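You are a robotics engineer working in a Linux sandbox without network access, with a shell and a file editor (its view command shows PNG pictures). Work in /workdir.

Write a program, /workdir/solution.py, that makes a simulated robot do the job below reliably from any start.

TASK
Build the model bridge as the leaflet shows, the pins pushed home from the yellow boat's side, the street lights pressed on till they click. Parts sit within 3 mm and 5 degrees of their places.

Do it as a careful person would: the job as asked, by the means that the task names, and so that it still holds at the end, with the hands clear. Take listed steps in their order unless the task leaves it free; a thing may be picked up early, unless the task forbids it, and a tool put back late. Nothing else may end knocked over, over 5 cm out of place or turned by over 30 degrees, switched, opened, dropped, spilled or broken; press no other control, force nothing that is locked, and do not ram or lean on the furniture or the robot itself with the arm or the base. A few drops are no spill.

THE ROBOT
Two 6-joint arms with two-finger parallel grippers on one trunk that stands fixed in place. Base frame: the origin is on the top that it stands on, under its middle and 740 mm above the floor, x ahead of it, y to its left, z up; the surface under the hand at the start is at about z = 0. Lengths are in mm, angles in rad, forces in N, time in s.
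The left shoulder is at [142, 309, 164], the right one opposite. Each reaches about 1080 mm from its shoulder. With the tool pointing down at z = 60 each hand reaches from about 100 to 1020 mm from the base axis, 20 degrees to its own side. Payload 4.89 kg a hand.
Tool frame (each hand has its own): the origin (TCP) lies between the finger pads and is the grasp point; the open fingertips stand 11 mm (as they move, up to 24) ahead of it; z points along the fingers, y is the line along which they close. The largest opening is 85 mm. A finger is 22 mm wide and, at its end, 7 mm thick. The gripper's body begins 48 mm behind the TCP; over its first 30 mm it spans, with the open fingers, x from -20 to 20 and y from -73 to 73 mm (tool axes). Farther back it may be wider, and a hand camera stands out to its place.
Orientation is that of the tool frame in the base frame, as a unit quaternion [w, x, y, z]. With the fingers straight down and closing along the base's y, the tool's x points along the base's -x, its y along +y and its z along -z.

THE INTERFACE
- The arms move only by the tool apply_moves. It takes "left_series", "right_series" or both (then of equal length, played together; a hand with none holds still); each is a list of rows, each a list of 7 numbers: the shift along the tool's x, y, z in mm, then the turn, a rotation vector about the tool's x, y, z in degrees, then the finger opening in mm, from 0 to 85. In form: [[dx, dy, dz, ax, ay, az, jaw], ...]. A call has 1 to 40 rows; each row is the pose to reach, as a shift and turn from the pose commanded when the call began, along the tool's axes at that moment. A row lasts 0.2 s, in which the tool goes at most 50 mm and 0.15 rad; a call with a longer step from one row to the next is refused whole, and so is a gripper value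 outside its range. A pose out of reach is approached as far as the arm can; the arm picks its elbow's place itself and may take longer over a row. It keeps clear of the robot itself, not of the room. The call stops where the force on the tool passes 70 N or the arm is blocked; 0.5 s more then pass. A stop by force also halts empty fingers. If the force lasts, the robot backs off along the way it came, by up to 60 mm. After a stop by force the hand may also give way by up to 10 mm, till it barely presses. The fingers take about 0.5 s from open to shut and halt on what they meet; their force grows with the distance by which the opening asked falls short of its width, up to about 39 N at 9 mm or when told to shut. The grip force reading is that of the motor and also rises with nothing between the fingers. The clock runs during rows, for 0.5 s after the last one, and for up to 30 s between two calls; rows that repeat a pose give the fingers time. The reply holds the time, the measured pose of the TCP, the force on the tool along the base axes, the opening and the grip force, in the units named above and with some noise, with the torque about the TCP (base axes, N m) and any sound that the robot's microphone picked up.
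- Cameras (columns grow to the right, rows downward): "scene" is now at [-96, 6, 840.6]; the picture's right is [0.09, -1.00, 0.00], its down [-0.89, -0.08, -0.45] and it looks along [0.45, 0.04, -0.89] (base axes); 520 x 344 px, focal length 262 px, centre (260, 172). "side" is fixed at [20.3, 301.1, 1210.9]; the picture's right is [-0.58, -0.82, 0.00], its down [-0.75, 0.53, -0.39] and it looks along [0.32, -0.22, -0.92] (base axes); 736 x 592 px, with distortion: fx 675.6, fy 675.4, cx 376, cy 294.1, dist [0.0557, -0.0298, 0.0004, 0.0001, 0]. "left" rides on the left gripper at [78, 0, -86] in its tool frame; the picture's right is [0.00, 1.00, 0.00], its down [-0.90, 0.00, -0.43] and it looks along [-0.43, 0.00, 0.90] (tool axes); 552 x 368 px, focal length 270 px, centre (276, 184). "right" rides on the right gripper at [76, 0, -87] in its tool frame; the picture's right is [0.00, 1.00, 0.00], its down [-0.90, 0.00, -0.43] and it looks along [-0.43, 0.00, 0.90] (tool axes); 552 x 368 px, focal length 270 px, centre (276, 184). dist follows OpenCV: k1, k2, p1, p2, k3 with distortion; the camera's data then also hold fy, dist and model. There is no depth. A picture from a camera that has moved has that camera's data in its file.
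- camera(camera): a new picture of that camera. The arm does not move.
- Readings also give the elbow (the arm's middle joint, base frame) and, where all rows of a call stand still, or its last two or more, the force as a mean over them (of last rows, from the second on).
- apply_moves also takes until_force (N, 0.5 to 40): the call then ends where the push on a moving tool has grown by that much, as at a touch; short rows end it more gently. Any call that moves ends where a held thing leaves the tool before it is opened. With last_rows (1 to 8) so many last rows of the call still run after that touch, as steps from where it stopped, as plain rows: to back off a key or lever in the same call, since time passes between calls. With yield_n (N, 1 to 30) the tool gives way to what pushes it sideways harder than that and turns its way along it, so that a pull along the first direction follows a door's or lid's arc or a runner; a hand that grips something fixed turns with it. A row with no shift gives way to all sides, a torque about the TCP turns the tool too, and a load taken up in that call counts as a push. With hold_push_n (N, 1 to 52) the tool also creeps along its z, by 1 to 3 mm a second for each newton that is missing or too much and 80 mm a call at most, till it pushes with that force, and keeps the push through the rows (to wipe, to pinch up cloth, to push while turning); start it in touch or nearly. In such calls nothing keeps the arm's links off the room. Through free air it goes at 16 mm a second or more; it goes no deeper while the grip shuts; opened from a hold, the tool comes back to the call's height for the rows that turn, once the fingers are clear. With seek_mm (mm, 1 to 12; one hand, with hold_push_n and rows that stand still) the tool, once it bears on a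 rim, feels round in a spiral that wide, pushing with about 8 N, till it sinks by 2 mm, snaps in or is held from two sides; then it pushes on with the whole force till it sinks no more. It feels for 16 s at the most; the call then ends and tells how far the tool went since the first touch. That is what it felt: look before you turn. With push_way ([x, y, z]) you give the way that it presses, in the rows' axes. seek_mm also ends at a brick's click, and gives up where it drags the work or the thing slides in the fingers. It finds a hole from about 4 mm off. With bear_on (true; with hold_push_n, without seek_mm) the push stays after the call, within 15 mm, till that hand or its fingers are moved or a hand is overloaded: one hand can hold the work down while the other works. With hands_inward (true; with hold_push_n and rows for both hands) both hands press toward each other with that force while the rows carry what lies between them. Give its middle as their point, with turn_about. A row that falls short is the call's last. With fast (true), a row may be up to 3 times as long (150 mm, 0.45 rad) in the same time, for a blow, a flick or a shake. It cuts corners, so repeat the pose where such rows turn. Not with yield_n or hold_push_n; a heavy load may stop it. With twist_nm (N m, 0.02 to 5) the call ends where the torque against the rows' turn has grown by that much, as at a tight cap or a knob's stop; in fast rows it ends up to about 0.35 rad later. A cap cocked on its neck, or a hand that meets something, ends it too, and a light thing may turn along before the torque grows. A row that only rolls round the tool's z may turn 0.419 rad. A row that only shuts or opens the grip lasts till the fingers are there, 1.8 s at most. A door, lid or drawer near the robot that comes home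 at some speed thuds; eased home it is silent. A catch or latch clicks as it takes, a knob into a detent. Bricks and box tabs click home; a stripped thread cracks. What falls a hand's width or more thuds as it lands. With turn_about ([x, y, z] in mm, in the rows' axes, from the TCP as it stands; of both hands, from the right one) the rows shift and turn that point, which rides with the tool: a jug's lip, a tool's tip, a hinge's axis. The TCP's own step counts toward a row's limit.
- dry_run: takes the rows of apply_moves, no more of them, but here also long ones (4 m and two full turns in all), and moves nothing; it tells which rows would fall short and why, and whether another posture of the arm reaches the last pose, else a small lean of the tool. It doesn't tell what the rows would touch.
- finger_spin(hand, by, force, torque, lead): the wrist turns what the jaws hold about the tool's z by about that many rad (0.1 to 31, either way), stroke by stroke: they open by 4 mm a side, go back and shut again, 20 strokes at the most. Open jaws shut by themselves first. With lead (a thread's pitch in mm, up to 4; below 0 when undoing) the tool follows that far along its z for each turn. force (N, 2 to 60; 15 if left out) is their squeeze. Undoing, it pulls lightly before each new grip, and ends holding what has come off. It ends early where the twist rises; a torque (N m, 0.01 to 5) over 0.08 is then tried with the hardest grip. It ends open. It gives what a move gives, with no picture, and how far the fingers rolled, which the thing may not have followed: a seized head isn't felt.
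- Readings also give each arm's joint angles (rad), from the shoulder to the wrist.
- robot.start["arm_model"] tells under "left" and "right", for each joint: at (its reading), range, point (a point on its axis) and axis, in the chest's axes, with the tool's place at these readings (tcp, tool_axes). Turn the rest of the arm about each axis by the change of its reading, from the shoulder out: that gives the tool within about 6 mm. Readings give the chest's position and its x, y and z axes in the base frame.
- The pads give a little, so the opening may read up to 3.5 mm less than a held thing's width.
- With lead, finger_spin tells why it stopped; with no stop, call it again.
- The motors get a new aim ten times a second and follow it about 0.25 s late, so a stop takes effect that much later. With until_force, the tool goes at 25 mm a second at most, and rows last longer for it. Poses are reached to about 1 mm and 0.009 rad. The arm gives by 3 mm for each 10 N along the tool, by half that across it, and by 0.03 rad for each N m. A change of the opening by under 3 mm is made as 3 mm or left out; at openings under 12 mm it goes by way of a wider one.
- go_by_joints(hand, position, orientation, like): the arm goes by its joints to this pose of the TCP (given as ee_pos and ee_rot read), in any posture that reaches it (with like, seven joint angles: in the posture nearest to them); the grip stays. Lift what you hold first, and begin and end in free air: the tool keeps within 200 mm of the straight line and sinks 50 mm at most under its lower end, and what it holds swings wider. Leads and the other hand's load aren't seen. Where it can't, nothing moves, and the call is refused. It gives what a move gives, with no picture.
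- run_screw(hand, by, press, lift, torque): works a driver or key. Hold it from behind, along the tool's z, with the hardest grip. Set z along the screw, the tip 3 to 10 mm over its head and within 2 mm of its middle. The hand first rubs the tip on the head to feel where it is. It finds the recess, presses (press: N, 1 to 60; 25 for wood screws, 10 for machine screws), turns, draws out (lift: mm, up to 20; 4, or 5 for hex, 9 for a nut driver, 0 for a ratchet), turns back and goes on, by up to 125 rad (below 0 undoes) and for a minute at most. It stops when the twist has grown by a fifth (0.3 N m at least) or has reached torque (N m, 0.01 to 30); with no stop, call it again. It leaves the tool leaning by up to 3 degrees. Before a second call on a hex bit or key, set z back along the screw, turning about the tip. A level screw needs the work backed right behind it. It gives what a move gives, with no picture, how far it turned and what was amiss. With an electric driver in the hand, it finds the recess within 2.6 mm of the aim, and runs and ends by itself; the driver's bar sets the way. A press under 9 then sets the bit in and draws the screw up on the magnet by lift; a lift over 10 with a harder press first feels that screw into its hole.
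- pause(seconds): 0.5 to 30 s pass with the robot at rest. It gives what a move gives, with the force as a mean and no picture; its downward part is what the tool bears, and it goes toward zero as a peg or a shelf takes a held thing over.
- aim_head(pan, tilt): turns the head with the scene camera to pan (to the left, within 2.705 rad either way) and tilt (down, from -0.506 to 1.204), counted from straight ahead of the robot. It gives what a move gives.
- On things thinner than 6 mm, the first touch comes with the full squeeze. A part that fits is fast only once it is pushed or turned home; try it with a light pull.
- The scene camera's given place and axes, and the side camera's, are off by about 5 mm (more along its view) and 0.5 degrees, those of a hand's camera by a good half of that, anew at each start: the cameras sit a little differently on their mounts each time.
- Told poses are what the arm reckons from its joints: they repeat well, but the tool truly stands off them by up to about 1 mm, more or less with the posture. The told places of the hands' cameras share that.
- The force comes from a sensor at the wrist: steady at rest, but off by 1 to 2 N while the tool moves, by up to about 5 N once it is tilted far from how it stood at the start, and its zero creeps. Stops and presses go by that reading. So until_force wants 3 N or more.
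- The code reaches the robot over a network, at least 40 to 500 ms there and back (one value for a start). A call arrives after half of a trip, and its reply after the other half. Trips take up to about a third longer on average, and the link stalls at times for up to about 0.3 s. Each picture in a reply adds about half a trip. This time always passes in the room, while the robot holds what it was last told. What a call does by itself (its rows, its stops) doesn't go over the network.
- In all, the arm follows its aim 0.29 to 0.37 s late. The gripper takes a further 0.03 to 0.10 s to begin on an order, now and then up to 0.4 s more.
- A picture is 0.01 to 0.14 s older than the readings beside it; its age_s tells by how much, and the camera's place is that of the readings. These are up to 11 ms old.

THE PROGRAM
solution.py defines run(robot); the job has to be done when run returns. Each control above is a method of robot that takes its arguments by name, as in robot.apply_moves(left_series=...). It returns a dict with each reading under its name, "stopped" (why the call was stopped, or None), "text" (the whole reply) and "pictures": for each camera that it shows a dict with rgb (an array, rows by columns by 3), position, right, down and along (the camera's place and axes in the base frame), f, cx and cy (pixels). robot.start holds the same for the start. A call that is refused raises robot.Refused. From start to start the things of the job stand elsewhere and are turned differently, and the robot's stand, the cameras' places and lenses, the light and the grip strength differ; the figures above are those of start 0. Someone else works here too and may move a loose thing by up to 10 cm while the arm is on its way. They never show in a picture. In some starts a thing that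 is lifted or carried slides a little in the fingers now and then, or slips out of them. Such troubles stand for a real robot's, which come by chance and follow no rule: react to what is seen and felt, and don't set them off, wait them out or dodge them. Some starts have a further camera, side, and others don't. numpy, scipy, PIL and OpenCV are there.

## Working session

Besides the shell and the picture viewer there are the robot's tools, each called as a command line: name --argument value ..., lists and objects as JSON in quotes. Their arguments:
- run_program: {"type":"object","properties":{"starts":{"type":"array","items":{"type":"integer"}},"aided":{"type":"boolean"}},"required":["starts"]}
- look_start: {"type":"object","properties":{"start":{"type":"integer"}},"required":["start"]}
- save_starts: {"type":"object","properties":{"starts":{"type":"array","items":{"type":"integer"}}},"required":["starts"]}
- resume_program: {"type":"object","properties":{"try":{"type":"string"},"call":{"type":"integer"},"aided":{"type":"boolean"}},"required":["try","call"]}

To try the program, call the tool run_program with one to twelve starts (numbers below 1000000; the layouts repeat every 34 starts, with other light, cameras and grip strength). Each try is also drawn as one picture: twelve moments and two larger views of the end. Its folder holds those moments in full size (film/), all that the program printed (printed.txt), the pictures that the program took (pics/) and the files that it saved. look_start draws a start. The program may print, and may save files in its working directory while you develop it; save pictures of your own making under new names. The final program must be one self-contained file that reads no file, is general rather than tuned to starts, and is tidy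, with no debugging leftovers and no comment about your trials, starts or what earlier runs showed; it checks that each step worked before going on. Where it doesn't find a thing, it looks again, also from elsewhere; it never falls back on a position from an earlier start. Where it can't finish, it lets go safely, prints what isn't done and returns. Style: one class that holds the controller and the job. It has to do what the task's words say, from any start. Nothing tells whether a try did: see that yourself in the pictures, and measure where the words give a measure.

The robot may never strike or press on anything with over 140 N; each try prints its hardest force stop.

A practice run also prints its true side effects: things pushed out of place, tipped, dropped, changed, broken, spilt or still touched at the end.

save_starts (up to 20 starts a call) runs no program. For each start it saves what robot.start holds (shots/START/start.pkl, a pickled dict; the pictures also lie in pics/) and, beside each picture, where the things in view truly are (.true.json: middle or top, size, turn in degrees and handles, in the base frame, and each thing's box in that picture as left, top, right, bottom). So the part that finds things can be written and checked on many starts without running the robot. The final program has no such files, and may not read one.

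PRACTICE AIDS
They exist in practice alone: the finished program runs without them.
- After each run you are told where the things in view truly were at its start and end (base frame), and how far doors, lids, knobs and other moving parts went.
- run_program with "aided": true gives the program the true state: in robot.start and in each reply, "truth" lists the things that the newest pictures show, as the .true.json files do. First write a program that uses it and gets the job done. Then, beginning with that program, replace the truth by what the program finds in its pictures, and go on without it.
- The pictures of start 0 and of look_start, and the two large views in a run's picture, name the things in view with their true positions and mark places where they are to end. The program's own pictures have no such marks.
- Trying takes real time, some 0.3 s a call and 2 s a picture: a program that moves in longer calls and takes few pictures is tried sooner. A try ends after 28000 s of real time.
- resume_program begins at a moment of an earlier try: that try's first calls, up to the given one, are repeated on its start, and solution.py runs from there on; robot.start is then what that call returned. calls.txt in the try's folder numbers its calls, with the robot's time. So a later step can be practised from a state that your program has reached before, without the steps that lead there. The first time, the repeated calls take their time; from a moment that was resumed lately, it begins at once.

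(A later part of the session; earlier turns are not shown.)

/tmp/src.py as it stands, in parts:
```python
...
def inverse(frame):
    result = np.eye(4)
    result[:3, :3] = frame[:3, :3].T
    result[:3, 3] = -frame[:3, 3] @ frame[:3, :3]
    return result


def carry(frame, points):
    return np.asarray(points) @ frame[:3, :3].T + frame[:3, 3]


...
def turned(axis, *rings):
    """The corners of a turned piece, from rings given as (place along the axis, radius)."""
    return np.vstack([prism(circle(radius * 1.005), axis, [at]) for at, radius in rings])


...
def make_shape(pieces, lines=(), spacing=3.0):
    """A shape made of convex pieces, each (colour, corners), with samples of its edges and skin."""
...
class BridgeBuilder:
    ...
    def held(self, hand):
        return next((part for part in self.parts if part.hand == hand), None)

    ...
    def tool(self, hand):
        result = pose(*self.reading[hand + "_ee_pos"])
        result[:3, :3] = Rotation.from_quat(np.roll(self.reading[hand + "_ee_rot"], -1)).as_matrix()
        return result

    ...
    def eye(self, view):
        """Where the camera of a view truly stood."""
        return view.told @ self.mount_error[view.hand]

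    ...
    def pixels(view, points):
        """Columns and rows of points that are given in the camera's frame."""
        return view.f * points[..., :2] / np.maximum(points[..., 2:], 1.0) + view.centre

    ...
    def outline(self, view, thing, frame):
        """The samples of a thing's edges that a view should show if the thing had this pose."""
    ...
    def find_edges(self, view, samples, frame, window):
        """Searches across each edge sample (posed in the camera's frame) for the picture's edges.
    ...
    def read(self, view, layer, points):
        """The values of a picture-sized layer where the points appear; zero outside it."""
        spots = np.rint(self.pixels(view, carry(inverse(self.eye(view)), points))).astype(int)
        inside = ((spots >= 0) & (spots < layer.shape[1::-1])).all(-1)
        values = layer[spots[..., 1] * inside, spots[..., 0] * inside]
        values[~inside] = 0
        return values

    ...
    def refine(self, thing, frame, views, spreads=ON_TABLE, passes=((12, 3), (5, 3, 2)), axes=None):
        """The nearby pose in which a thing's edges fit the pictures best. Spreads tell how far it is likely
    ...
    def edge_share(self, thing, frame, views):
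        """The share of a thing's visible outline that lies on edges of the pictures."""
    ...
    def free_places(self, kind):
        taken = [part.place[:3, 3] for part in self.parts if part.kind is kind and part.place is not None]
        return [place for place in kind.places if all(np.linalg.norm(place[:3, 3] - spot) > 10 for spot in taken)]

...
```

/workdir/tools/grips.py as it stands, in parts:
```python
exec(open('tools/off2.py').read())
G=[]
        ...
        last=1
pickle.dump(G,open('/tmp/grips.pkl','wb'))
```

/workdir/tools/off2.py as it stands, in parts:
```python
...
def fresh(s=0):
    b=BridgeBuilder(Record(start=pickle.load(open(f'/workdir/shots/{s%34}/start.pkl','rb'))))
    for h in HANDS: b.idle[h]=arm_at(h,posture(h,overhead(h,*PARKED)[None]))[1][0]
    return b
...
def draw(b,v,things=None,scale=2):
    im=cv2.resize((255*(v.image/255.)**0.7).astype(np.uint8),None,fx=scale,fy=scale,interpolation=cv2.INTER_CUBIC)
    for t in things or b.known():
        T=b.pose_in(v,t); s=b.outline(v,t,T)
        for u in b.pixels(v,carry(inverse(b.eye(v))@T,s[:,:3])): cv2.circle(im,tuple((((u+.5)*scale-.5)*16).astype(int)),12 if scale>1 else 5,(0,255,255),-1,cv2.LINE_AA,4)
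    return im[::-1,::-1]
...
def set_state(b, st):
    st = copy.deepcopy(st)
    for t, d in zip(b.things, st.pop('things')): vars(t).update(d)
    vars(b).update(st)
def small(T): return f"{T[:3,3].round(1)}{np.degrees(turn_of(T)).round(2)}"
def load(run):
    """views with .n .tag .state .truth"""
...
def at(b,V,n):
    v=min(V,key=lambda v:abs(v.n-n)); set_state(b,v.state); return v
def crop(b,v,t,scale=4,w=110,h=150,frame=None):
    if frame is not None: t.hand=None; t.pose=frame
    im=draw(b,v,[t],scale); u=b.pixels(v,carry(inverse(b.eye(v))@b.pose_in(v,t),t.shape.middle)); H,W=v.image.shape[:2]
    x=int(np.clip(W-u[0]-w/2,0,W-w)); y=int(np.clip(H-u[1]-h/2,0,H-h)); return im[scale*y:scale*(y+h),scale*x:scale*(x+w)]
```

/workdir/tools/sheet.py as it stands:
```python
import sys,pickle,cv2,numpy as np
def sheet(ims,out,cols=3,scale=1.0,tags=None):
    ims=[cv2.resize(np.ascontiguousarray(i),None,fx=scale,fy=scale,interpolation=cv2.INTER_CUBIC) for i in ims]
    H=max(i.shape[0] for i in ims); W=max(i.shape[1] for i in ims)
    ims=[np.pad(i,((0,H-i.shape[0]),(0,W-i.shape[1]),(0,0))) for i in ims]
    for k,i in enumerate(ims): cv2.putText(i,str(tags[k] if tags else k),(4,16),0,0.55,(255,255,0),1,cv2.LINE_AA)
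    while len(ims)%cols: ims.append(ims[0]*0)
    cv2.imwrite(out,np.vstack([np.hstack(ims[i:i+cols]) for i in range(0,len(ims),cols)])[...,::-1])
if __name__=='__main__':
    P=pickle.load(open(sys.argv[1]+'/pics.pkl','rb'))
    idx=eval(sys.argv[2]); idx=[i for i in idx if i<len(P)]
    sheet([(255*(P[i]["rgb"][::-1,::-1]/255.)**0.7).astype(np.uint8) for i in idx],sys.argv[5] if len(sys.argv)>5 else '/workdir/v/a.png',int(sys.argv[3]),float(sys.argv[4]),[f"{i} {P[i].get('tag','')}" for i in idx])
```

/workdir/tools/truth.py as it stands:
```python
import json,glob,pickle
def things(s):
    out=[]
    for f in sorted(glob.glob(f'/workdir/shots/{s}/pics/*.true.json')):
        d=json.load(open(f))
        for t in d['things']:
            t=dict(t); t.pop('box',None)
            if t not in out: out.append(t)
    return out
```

View /tmp/a.png

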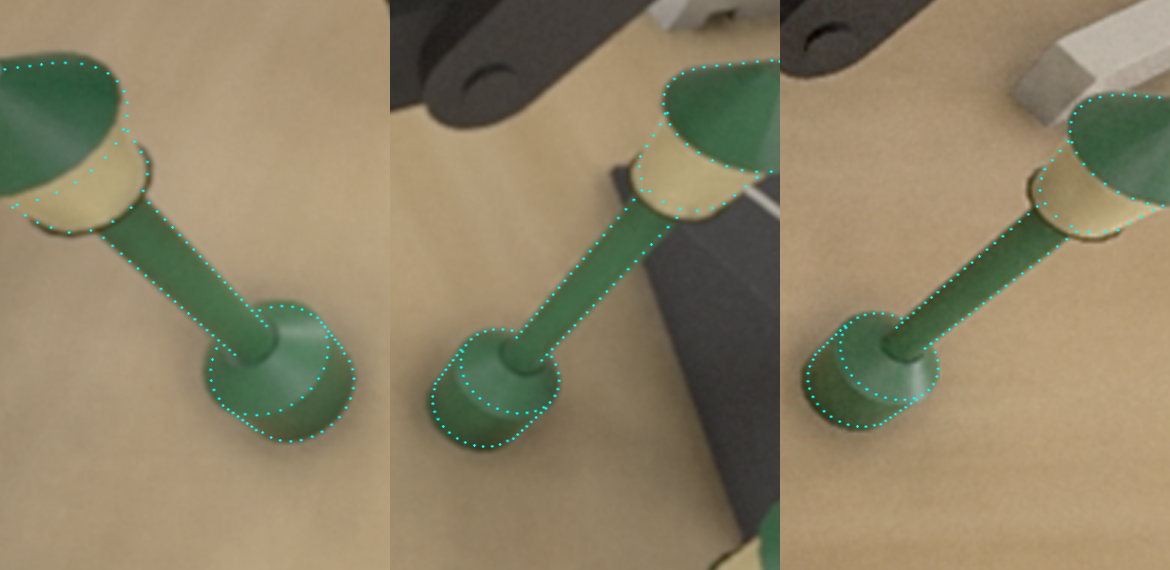

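```bash
cd /workdir && cat > /tmp/a.py <<'E'
exec(open('tools/off2.py').read())
BEVEL=0
U=pickle.load(open('/tmp/lamps.pkl','rb'))[:10]; b=fresh()
G=[v for v in pickle.load(open('/tmp/grips.pkl','rb')) if any(t['hand'] for t in v.state['things'][-4:])]
items=[]
def shape(P):
    rb,hb,hc,rc,rp,h1,r1,h2,r2,r3,r4,r0=P
    return make_shape([("green", turned(2, (0, rb), (hb, rb), (hc, rc))), ("green", turned(2, (hc, rp), (h1, rp))),
        ("", turned(2, (h1, r1), (h2, r2))), ("green", turned(2, (h2, r3), (88, r4)))], spacing=2.0)
for s,r,v,i in U: items.append([v,i,v.state['things'][4+i]['pose'],(10,10,0,0,0,0)])
for v in G[:1]+G[-1:]:
    v.image=v.image.astype(np.float32); i=[bool(t['hand']) for t in v.state['things']].index(True); items.append([v,i-4,v.tool@inverse(v.state['things'][i]['grasp']),(.3,.3,.02,.03,.03,0)])
P=np.array([10.3,15,22,3.5,3.1,68.5,6.5,79.5,7.5,9.8,1.9,0])
def score(P,win=((3,2),)):
    sh=shape(P); S=[]
    for it in items:
        v,i,T,sp=it; set_state(b,v.state); p=b.parts[i]; p.shape=sh
        F=b.refine(p,T,[v],sp,win,T)
        if len(win)>1: it[2]=F
        s=b.outline(v,p,F); e=b.find_edges(v,s,inverse(b.eye(v))@F,4); S.append(e.length@(e.strength/(1+(e.offset/1.2)**2))/e.length.sum())
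    return np.array(S)
for st in (.8,.5,.3,.15):
    s=score(P,((24,5),(8,3,2))); best=s.sum(); print(P,s)
    for k in range(11):
        for d in (st,-st):
            Q=P.copy(); Q[k]+=d*(.5 if k in (0,4,9,10) else 1); s=score(Q).sum()
            if s>best: best,P=s,Q; break
print(P,score(P))
E
time python /tmp/a.py
```

```text
[10.3 15.  22.   3.5  3.1 68.5  6.5 79.5  7.5  9.8  1.9  0. ] [0.61 0.63 0.68 0.63 0.56 0.68 0.59 0.72 0.67 0.68 0.71 0.56]
[10.7 15.  22.8  4.3  3.1 68.5  6.5 80.3  6.7  9.8  1.9  0. ] [0.65 0.62 0.7  0.68 0.58 0.67 0.71 0.73 0.71 0.69 0.65 0.54]
[10.45 15.5  22.3   4.8   3.35 69.    6.5  80.3   7.2   9.55  1.9   0.  ] [0.74 0.72 0.81 0.77 0.67 0.76 0.72 0.76 0.73 0.74 0.66 0.48]
[10.45 15.5  22.3   4.8   3.35 69.    6.5  80.6   6.9   9.55  2.05  0.  ] [0.78 0.73 0.83 0.8  0.67 0.78 0.75 0.77 0.74 0.76 0.7  0.53]
[10.45 15.5  22.3   4.8   3.35 69.    6.35 80.75  7.05  9.55  2.05  0.  ] [0.8  0.73 0.84 0.81 0.67 0.78 0.77 0.77 0.75 0.77 0.7  0.54]
real	0m13.463s
user	0m13.595s
sys	0m0.116s
```

```bash
cd /workdir && cat > /tmp/a.py <<'E'
exec(open('tools/off2.py').read())
BEVEL=0
b,V=load('runs/012_start3')
ims=[]
for name in ('pier','ramp'):
    for i,v in enumerate(V[:-1]):
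        set_state(b,V[i+1].state); p=b.held(v.hand)
        if v.tag=='pick' and p and p.kind.name==name:
            set_state(b,v.state); p.pose=b.refine(p,p.pose,[v]); ims.append(crop(b,v,p,scale=3,w=150,h=230)); break
v=at(b,V,684); ims.append(draw(b,v,None,3)[3*0:3*230,3*190:3*360])
cv2.imwrite('/tmp/a.png',np.hstack(ims)[...,::-1])
E
python /tmp/a.py
```

```text
(no output)
```

View /tmp/a.png

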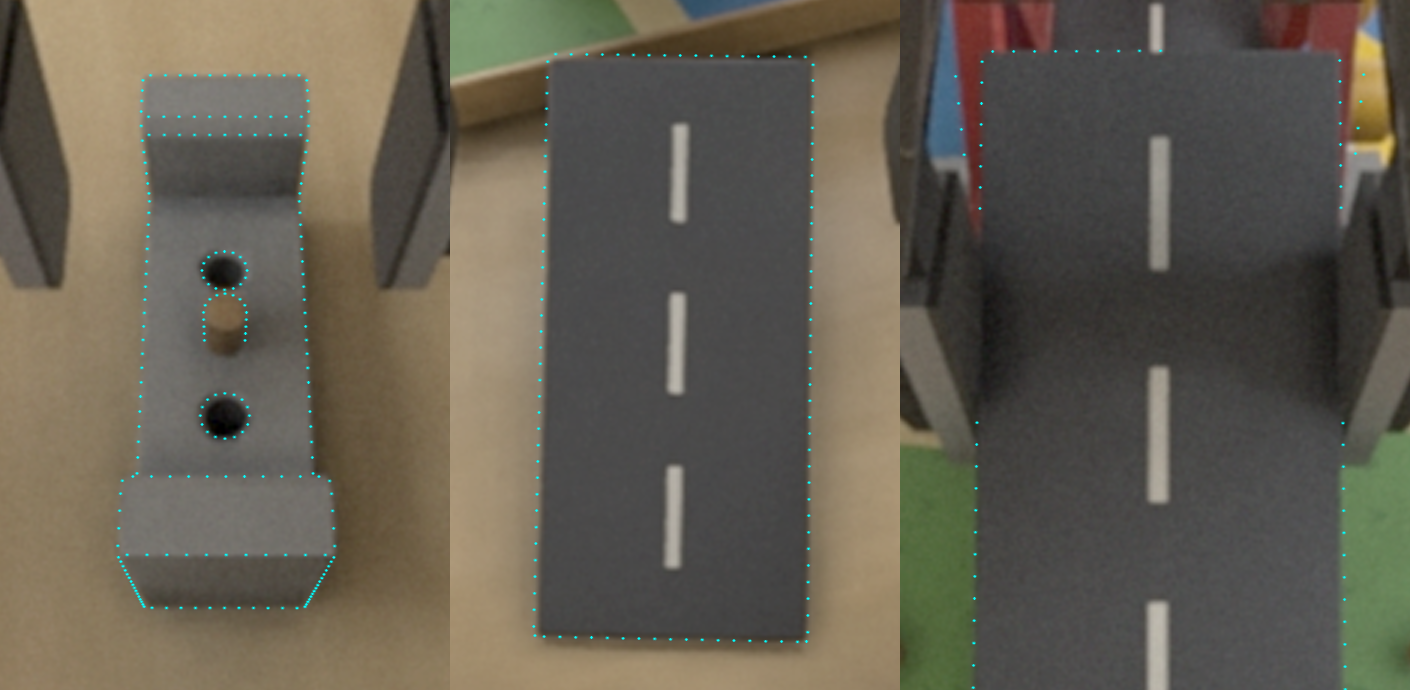

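```bash
cd /workdir && cat > /tmp/a.py <<'E'
exec(open('tools/off2.py').read())
BEVEL=0
for r in ('012_start3','012_start17','012_start2'):
  b,V=load('runs/'+r)
  for i,v in enumerate(V[:-1]):
    set_state(b,V[i+1].state); p=b.held(v.hand)
    if v.tag=='pick' and p and p.kind.name in('deck','ramp'):
        set_state(b,v.state); p.pose=b.refine(p,p.pose,[v]); R=p.kind.name=='ramp'
        def prof(x,y):
            P=np.c_[x+0*y,y+0*x,(23.5-.41*y if R else 18+0*y)+0*x]; u=b.pixels(v,carry(inverse(b.eye(v))@p.pose,P)); return cv2.remap(v.image,u[None].astype(np.float32),None,cv2.INTER_CUBIC)[0].mean(1)
        y=np.arange(-56,56,.1) if R else np.arange(-88,88,.1); g=prof(0*y,y); m=abs(y)<45; th=(np.percentile(g[m],90)+np.percentile(g[m],10))/2; e=y[1:][np.diff(g>th)]
        x=np.arange(-6,6,.05); y0=y[m][np.argmax(cv2.blur(g[m],(1,80)))]; g=prof(x,0*x+y0)
        print(p.kind.name,e,x[1:][np.diff(g>th)],small(inverse(p.pose)@b.eye(v))[:22])
E
python /tmp/a.py
```

```text
deck [-72.7 -54.1 -40.5 -21.9  -8.2   9.9  23.6  42.4  55.7  74.8] [-1.25  1.7 ] [  0.2 -73.4 154.7][  
ramp [-37.7 -20.7  -8.3   8.9  21.3  38.4  52.9] [-1.45  1.1 ] [ -3.   64.8 158.9][15
ramp [-37.5 -20.2  -7.6   9.6  21.5  39.3  50.8] [-1.75  1.1 ] [  2.1 -47.9 176.7][ -
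ramp [-49.6 -38.1 -21.3  -8.4   8.8  21.3  38.6  53.4] [-1.5   1.35] [ -0.5  61.2 161.3][15
ramp [-49.9 -38.2 -21.5  -8.7   8.8  21.1  38.4  53.8] [-1.5   1.35] [  0.4  61.6 162. ][15
ramp [-49.7 -38.1 -21.4  -8.6   8.7  21.2  38.5  53.2] [-1.45  1.2 ] [  0.   61.3 162. ][15
deck [-74.1 -55.3 -41.8 -23.4  -9.6   8.6  22.4  40.6  54.5  72.6] [-1.35  1.2 ] [ -3.3  76.5 153.4][15
ramp [-49.3 -37.9 -21.   -8.1   8.8  21.1  38.4  52.9] [-1.4  1.2] [  1.5  67.5 166.7][15
ramp [-49.5 -37.9 -20.8  -8.2   8.8  21.3  38.5  54.6] [-1.1  1.5] [  0.8  66.7 168.4][15
deck [-72.3 -54.  -40.3 -22.   -8.   10.   23.8  42.4  55.6  74.4] [-1.3  1.1] [  1.9 -77.9 157.7][ -
ramp [-49.8 -38.3 -21.4  -8.4   8.3  21.2  38.3  50.5  51.   51.9] [-1.2   1.25] [ -1.7  64.8 166.1][15
ramp [-49.8 -38.1 -21.3  -8.3   8.5  21.1  38.4  53.8] [-1.35  1.2 ] [ -1.8  65.6 165. ][15
```

```bash
cd /workdir && cat > /tmp/a.py <<'E'
exec(open('tools/off2.py').read())
BEVEL=0
b,V=load('runs/012_start3')
ims=[]
for n in (482,752):
    v=at(b,V,n); ims.append(draw(b,v,[b.plate],2)[60:660,150:950] if n==482 else draw(b,v,[b.plate],2)[60:660,250:850])
cv2.imwrite('/tmp/a.png',np.hstack(ims)[...,::-1])
for r in ('012_start3','012_start17','012_start2'):
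    b,V=load('runs/'+r); T={}
    for v in V:
        set_state(b,v.state)
        if b.plate.pose is None or b.free_places(b.kit[4]) or len(b.free_places(b.kit[5]))<2: continue
        for t in v.truth:
            c=carry(inverse(b.plate.pose),t['centre'])
            if abs(c[0])<60 and abs(c[1])<200: T[t['name'][-5:],round(c[0]/25),round(c[1]/23)]=(c.round(1).tolist(),t['tilt'])
    print(r,[(k[0],*x) for k,x in sorted(T.items())])
E
python /tmp/a.py
```

```text
012_start3 [(' deck', [-0.2, 0.3, 51.0], 0), (' pier', [0.5, -94.7, 40.0], 0), (' pier', [-0.8, 95.3, 40.0], 0), (' ramp', [0.2, -161.7, 39.0], 1), ('brace', [0.6, -68.7, 123.0], 0), ('brace', [-0.2, -0.7, 123.0], 0), ('brace', [0.1, 68.3, 123.0], 0), ('d pin', [-12.7, -45.0, 51.0], 0), ('d pin', [-12.3, -45.7, 51.0], 0), ('d pin', [-10.2, -0.7, 51.0], 0), ('d pin', [-9.0, 45.3, 51.0], 0), ('truss', [-29.2, -0.6, 80.0], 0), ('truss', [29.8, 0.2, 80.0], 0)]
012_start17 [(' deck', [1.8, -0.3, 51.0], 0), (' pier', [1.7, -95.4, 40.0], 0), (' pier', [1.9, 94.7, 40.0], 0), (' ramp', [1.5, -162.4, 38.0], 0), ('brace', [1.6, -67.4, 123.0], 0), ('brace', [1.8, 0.7, 123.0], 0), ('brace', [2.0, 67.7, 123.0], 0), ('d pin', [-7.7, -46.1, 51.0], 22), ('d pin', [-5.2, -0.1, 51.0], 0), ('d pin', [-4.7, 45.9, 51.0], 0), ('truss', [-28.2, -0.4, 80.0], 0), ('truss', [30.8, -0.3, 80.0], 0)]
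012_start2 [(' deck', [2.1, 1.0, 51.0], 0), (' pier', [1.0, -94.0, 40.0], 0), (' pier', [1.1, 96.0, 40.0], 0), (' ramp', [1.3, -167.1, 83.0], 10), ('brace', [2.0, -67.0, 123.0], 0), ('brace', [2.1, 1.0, 123.0], 0), ('brace', [1.1, 69.0, 123.0], 0), ('d pin', [-5.0, -45.0, 51.0], 0), ('d pin', [-7.9, 1.0, 51.0], 0), ('d pin', [-5.9, 47.0, 51.0], 0), ('truss', [-27.9, 2.0, 80.0], 0), ('truss', [31.1, -0.1, 80.0], 0)]
```

View /tmp/a.png

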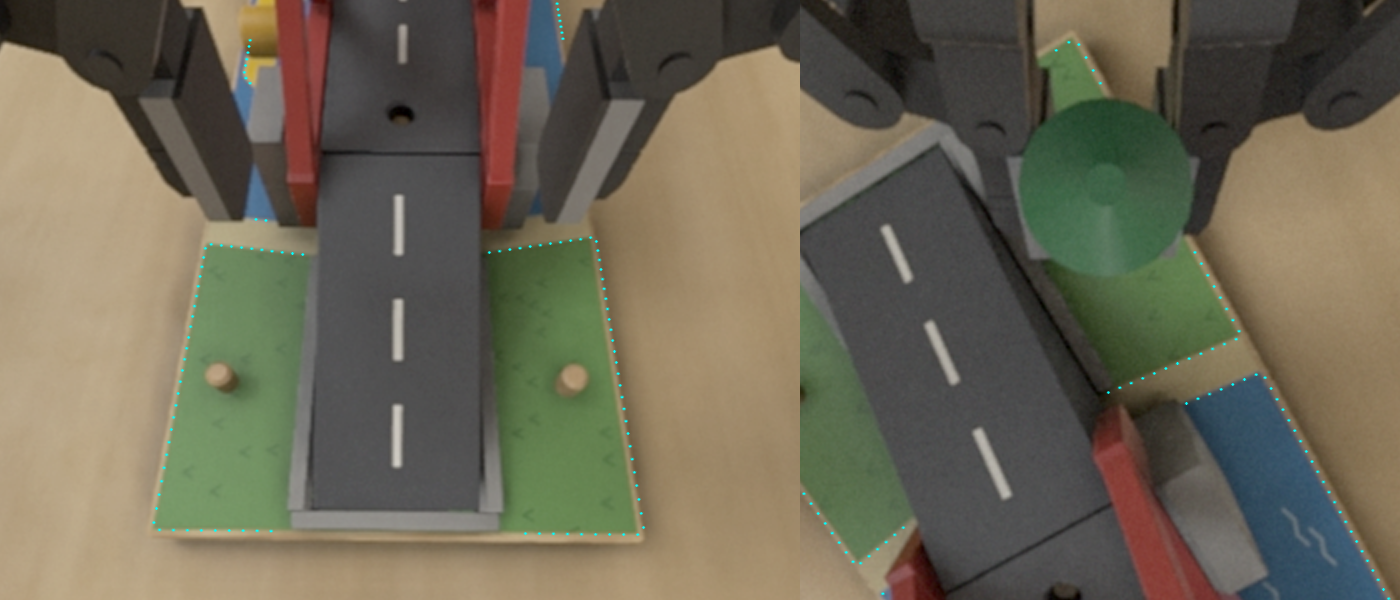

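```bash
cd /workdir && cat > /tmp/a.py <<'E'
exec(open('tools/off2.py').read())
BEVEL=0
b,V=load('runs/012_start3')
v=at(b,V,482); P=b.plate.pose
for k in range(3):
    F=b.refine(b.plate,P,[v],(3,3,0,0,0,6/500),[(6,)]); G=b.refine(b.plate,F,[v],(3,3,0,0,0,6/500),[(3,)]); print(small(inverse(P)@F),small(inverse(P)@G),b.edge_share(b.plate,G,[v]),b.edge_share(b.plate,P,[v]))
s=b.outline(v,b.plate,P); e=b.find_edges(v,s,inverse(b.eye(v))@P,6)
for m in (s[:,0]>73,s[:,0]<-73): print(e.peaks[m&(s[:,1]<-120)].mean(0))
print(b.wood, v.image[150,276+60], v.image[150,276+160])
E
python /tmp/a.py
```

```text
[-2.1  0.3  0. ][0.   0.   0.06] [-2.2  0.2  0. ][0.   0.   0.08] 0.8440687226666848 0.8262550159765197
[-2.   0.2  0. ][ 0.    0.   -0.02] [-2.2  0.2  0. ][0.   0.   0.08] 0.844418338459451 0.8262550159765197
[-1.9  0.3  0. ][ 0.    0.   -0.05] [-2.2  0.2  0. ][0.   0.   0.08] 0.8446216662325085 0.8262550159765197
[0.   0.   0.   0.   0.   0.   0.   0.   0.   0.   0.   0.   0.   0.   0.   0.   0.   0.06 0.41 0.07 0.   0.   0.   0.   0.  ]
[0.   0.   0.   0.   0.   0.   0.   0.   0.   0.   0.   0.   0.39 0.16 0.   0.   0.   0.   0.   0.   0.   0.   0.   0.   0.  ]
{'left': array([141., 118.,  83.], dtype=float32), 'right': array([159., 133.,  94.], dtype=float32)} [70. 96. 58.] [160. 138. 103.]
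```

```bash
cd /workdir && cat > /tmp/a.py <<'E'
exec(open('tools/off2.py').read())
BEVEL=0
b,V=load('runs/012_start3')
v=at(b,V,482); P=b.plate.pose
s=b.outline(v,b.plate,P); e=b.find_edges(v,s,inverse(b.eye(v))@P,6); e3=b.find_edges(v,s,inverse(b.eye(v))@P,4)
print(np.c_[s[:,:2],e.offset,e.strength,e3.offset,e3.strength][::6])
im=draw(b,v,[b.plate],4); cv2.imwrite('/tmp/a.png',np.hstack([im[900:1220,570:800],im[900:1220,1400:1630]])[...,::-1])
E
python /tmp/a.py
```

```text
[[ -56.28 -106.78    0.07    0.77   -0.21    0.96]
 [ -54.88 -218.      0.59    0.58    0.37    0.97]
 [ -73.75 -211.99    0.07    0.58    0.      0.95]
 [ -73.75 -187.97    0.08    0.56    0.06    0.95]
 [ -73.75 -163.95    0.49    0.55   -0.09    0.95]
 [ -73.75 -139.92   -0.      0.53    0.05    0.94]
 [ -71.81 -118.13   -0.      0.34   -0.12    0.95]
 [ -48.52 -120.91   -0.27    0.3    -0.12    0.94]
 [  40.76 -119.46    0.01    0.18   -0.25    0.83]
 [  64.05 -115.32   -0.05    0.27   -0.38    0.94]
 [  73.75 -127.65    2.72    0.47    0.38    0.87]
 [  73.75 -151.75    2.97    0.55    0.3     0.94]
 [  73.75 -175.84    2.94    0.54    0.58    0.93]
 [  73.75 -199.93    3.07    0.56    0.57    0.94]
 [  67.46 -218.      0.68    0.63    0.42    0.96]
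 [  42.29 -218.      0.46    0.57    0.14    0.96]
 [ -71.1    20.57   -0.47    0.95    0.29    0.97]
 [ -71.1   -28.55   -0.56    0.95    0.39    0.97]
 [  73.75   46.36    1.76    0.79    0.66    0.77]
 [  73.75   22.22    1.93    0.76    2.47    0.9 ]
 [  73.75   -1.92    1.84    0.78    0.43    0.8 ]]
```

View /tmp/a.png

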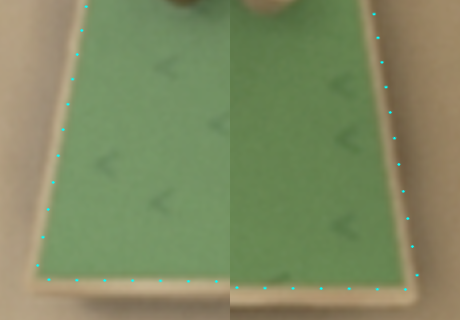

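```bash
cd /workdir && cat > /tmp/a.py <<'E'
exec(open('tools/off2.py').read())
BEVEL=0
for r in ('012_start3','012_start17','012_start2','012_start31'):
  b,V=load('runs/'+r); R=[]; first=[v for v in V if v.tag!='survey'][0]
  for i,v in enumerate(V[:-1]):
    set_state(b,V[i+1].state if v.n>=first.n else first.state)
    if b.plate.pose is None: continue
    P=b.plate.pose; s=b.outline(v,b.plate,P)
    if len(s)<10: continue
    F=inverse(b.eye(v))@P; e=b.find_edges(v,s,F,8)
    gain=(e.levers.reshape(-1,3,4)[:,:,3]@F[:3,0]); mm=e.offset/gain
    for nm,sel in (('g',s[:,1]>120),('g',s[:,1]<-120),('b',abs(s[:,1]-73)<27),('b',abs(s[:,1]+73)<27)):
        a,c=[sel&(k*s[:,0]>73.7)&(e.strength>.2) for k in (1,-1)]
        if a.sum()>6 and c.sum()>6: R.append((nm=='g',np.median(abs(gain[a|c])),np.median(mm[a])-np.median(mm[c])))
  R=np.array(R)
  for g in (1,0): print(r,g,[(lo,int(m.sum()),round(np.median(R[m,2]),2)) for lo,hi in ((.3,.6),(.6,.8),(.8,1.1),(1.1,1.4),(1.4,3)) if (m:=(R[:,0]==g)&(R[:,1]>lo)&(R[:,1]<hi)).any()])
  print([small(x) for x in b.mount_error.values()])
E
python /tmp/a.py | sed 's/np.float64//g'
```

```text
012_start3 1 [(0.3, 8, (-2.08)), (0.6, 17, (-1.92)), (0.8, 11, (-1.96)), (1.1, 18, (-2.27)), (1.4, 32, (-1.8))]
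012_start3 0 [(0.3, 4, (-0.36)), (0.6, 11, (-0.8)), (0.8, 10, (-0.98)), (1.1, 7, (-1.57)), (1.4, 5, (-1.45))]
['[0.4 1.9 2.8][ 0.38  0.03 -0.06]', '[-2.2 -2.1  3.9][ 0.12  0.15 -0.32]']
012_start17 1 [(0.3, 12, (-0.3)), (0.6, 24, (-0.49)), (0.8, 45, (-0.35)), (1.1, 12, (-1.2)), (1.4, 21, (-1.73))]
012_start17 0 [(0.3, 2, (1.42)), (0.6, 25, (0.6)), (0.8, 26, (-1.31)), (1.1, 10, (-0.81)), (1.4, 4, (-1.06))]
['[-3.2 -1.8  2.3][ 0.23 -0.05 -0.01]', '[ 1.  -0.6 -5.3][ 0.14  0.15 -0.17]']
012_start2 1 [(0.3, 9, (-0.31)), (0.6, 8, (-1.18)), (0.8, 18, (-0.44)), (1.1, 13, (-0.49)), (1.4, 13, (-1.19))]
012_start2 0 [(0.3, 1, (1.18)), (0.6, 14, (0.62)), (0.8, 16, (-0.97)), (1.1, 9, (-1.7)), (1.4, 6, (-1.36))]
['[ 0.3 -2.9 -5.7][ 0.02 -0.23  0.02]', '[-1.3 -0.2 -2.7][ 0.07 -0.12  0.03]']
012_start31 1 [(0.3, 8, (-2.15)), (0.6, 26, (-1.95)), (0.8, 24, (-1.79)), (1.1, 5, (-1.87)), (1.4, 8, (-1.61))]
012_start31 0 [(0.3, 6, (-0.24)), (0.6, 17, (-0.83)), (0.8, 11, (-1.1)), (1.1, 4, (-0.55)), (1.4, 5, (-1.44))]
['[-0.5  3.5 -4. ][ 0.02  0.11 -0.1 ]', '[0.2 0.7 3.7][ 0.09  0.06 -0.16]']/tmp/a.py:11: RuntimeWarning: divide by zero encountered in divide
  gain=(e.levers.reshape(-1,3,4)[:,:,3]@F[:3,0]); mm=e.offset/gain
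```

```bash
cd /workdir && cat > /tmp/a.py <<'E'
exec(open('tools/off2.py').read())
BEVEL=0
for r in ('012_start3','012_start17','012_start2','012_start31'):
  b,V=load('runs/'+r); R=[]; first=[v for v in V if v.tag!='survey'][0]
  for i,v in enumerate(V[:-1]):
    set_state(b,V[i+1].state if v.n>=first.n else first.state)
    if b.plate.pose is None: continue
    P=b.plate.pose; s=b.outline(v,b.plate,P)
    if len(s)<10: continue
    F=inverse(b.eye(v))@P; d=np.arange(-5,5,.1)
    for nm,sel in (('g',s[:,1]>120),('g',s[:,1]<-120),('b',abs(s[:,1]-73)<27),('b',abs(s[:,1]+73)<27)):
        A=[sel&(k*s[:,0]>73.7) for k in (1,-1)]
        if min(a.sum() for a in A)>6:
            w=0
            for k,a in zip((1,-1),A):
                u=b.pixels(v,carry(F,s[a,None,:3]+k*d[:,None]*X)); g=np.median(np.linalg.norm(u[:,-1]-u[:,0],axis=1))/10
                p=(cv2.remap(v.image,u.astype(np.float32),None,cv2.INTER_CUBIC)@[.3,.59,.11]).mean(0); p=np.gradient(cv2.GaussianBlur(p[None],(0,0),3)[0]); w+=d[p.argmax()]
            R.append((nm=='g',g,w))
  R=np.array(R)
  for g in (1,0): print(r,g,[(lo,int(m.sum()),round(np.median(R[m,2]),2)) for lo,hi in ((.3,.6),(.6,.8),(.8,1.1),(1.1,1.4),(1.4,3)) if (m:=(R[:,0]==g)&(R[:,1]>lo)&(R[:,1]<hi)).any()])
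E
python /tmp/a.py | sed 's/np.float64//g'; cat tools/t_cal.py
```

```text
012_start3 1 [(0.3, 10, (-3.65)), (0.6, 11, (-3.0)), (0.8, 16, (-2.45)), (1.1, 18, (-2.1)), (1.4, 32, (-1.75))]
012_start3 0 [(0.3, 3, (-3.8)), (0.6, 11, (-3.3)), (0.8, 10, (-2.5)), (1.1, 8, (-2.0)), (1.4, 5, (-1.6))]
012_start17 1 [(0.3, 11, (-2.4)), (0.6, 26, (-2.2)), (0.8, 39, (-1.9)), (1.1, 12, (-2.05)), (1.4, 26, (-1.75))]
012_start17 0 [(0.3, 2, (-2.85)), (0.6, 24, (-2.05)), (0.8, 26, (-1.8)), (1.1, 9, (-1.9)), (1.4, 6, (-1.45))]
012_start2 1 [(0.3, 8, (-2.4)), (0.6, 9, (-2.5)), (0.8, 17, (-1.7)), (1.1, 12, (-1.55)), (1.4, 15, (-1.2))]
012_start2 0 [(0.3, 1, (-2.1)), (0.6, 12, (-2.3)), (0.8, 15, (-2.0)), (1.1, 10, (-1.75)), (1.4, 8, (-1.2))]
012_start31 1 [(0.3, 6, (-3.7)), (0.6, 20, (-3.2)), (0.8, 28, (-2.6)), (1.1, 6, (-2.45)), (1.4, 11, (-1.7))]
012_start31 0 [(0.3, 5, (-4.2)), (0.6, 11, (-3.6)), (0.8, 17, (-2.8)), (1.1, 4, (-1.9)), (1.4, 6, (-1.7))]
exec(open('tools/off2.py').read())
b,V=load(sys.argv[1]); at(b,V,53)
def cal(views,free,slack=.4,rs=1e-5):
    plate=b.plate; S=np.zeros(5); f0=views[0].f; c0=views[0].centre.copy()
    for windows in ((4,3,3),(3,2,2)):
        def poses_for(c):
            m={h:twist(c[3+6*i:]) for i,h in enumerate(HANDS)}; s=S+c[15:20]
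            frame=plate.pose@twist([*c[:2],s[2],0,0,c[2]])@np.diag([1+s[0],1+s[1],1,1])
            return [np.diag([1+s[3+HANDS.index(v.hand)]]*2+[1,1])@inverse(b.eye(v)@m[v.hand]@twist(k))@frame for v,k in zip(views,c[20:].reshape(-1,6))]
        sights=[]
        for v in views:
            me=dict(b.mount_error); P=plate.pose; set_state(b,v.state if v.n>50 else V[16].state); b.mount_error=me; plate.pose=P
            sights.append((v,b.outline(v,plate,P)))
        c=b.fit(sights,poses_for,[10,10,.05]+[3,3,4,.006,.006,.006]*2+free+([slack]*3+[rs]*3)*len(views),windows)
        plate.pose=plate.pose@twist([*c[:2],0,0,0,c[2]]); S+=c[15:20]
        for i,h in enumerate(HANDS): b.mount_error[h]=b.mount_error[h]@twist(c[3+6*i:])
    print([small(b.mount_error[h]) for h in HANDS],S*[100,100,1,100,100],plate.pose[:2,3],'slack',c[20:].reshape(-1,6).std(0)*[1,1,1,57,57,57])
for views in (V[:16],[v for v in V if v.n<=200]):
    for free in ([0]*5,[.01,.01,0,0,0],[.01,.01,2,0,0],[.01,.01,0,.01,.01]):
        at(b,V,53); cal(views,free)
print([small(m) for m in b.mounts['left'][:4]])
```

```bash
cd /workdir && sed -i 's/p=(cv2.remap(v.image,/p=(cv2.remap(v.image**2.2,/' /tmp/a.py && python /tmp/a.py | sed 's/np.float64//g'
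```

```text
012_start3 1 [(0.3, 10, (-3.35)), (0.6, 11, (-2.8)), (0.8, 16, (-2.2)), (1.1, 18, (-2.0)), (1.4, 32, (-1.6))]
012_start3 0 [(0.3, 3, (-3.3)), (0.6, 11, (-2.9)), (0.8, 10, (-2.2)), (1.1, 8, (-1.7)), (1.4, 5, (-1.4))]
012_start17 1 [(0.3, 11, (-2.4)), (0.6, 26, (-2.1)), (0.8, 39, (-1.8)), (1.1, 12, (-1.95)), (1.4, 26, (-1.6))]
012_start17 0 [(0.3, 2, (-2.7)), (0.6, 24, (-1.8)), (0.8, 26, (-1.6)), (1.1, 9, (-1.6)), (1.4, 6, (-1.35))]
012_start2 1 [(0.3, 8, (-2.35)), (0.6, 9, (-2.4)), (0.8, 17, (-1.6)), (1.1, 12, (-1.4)), (1.4, 15, (-1.1))]
012_start2 0 [(0.3, 1, (-2.0)), (0.6, 12, (-2.2)), (0.8, 15, (-1.8)), (1.1, 10, (-1.55)), (1.4, 8, (-1.15))]
012_start31 1 [(0.3, 6, (-3.5)), (0.6, 20, (-2.8)), (0.8, 28, (-2.25)), (1.1, 6, (-2.2)), (1.4, 11, (-1.5))]
012_start31 0 [(0.3, 5, (-3.8)), (0.6, 11, (-3.1)), (0.8, 17, (-2.3)), (1.1, 4, (-1.8)), (1.4, 6, (-1.55))]
```

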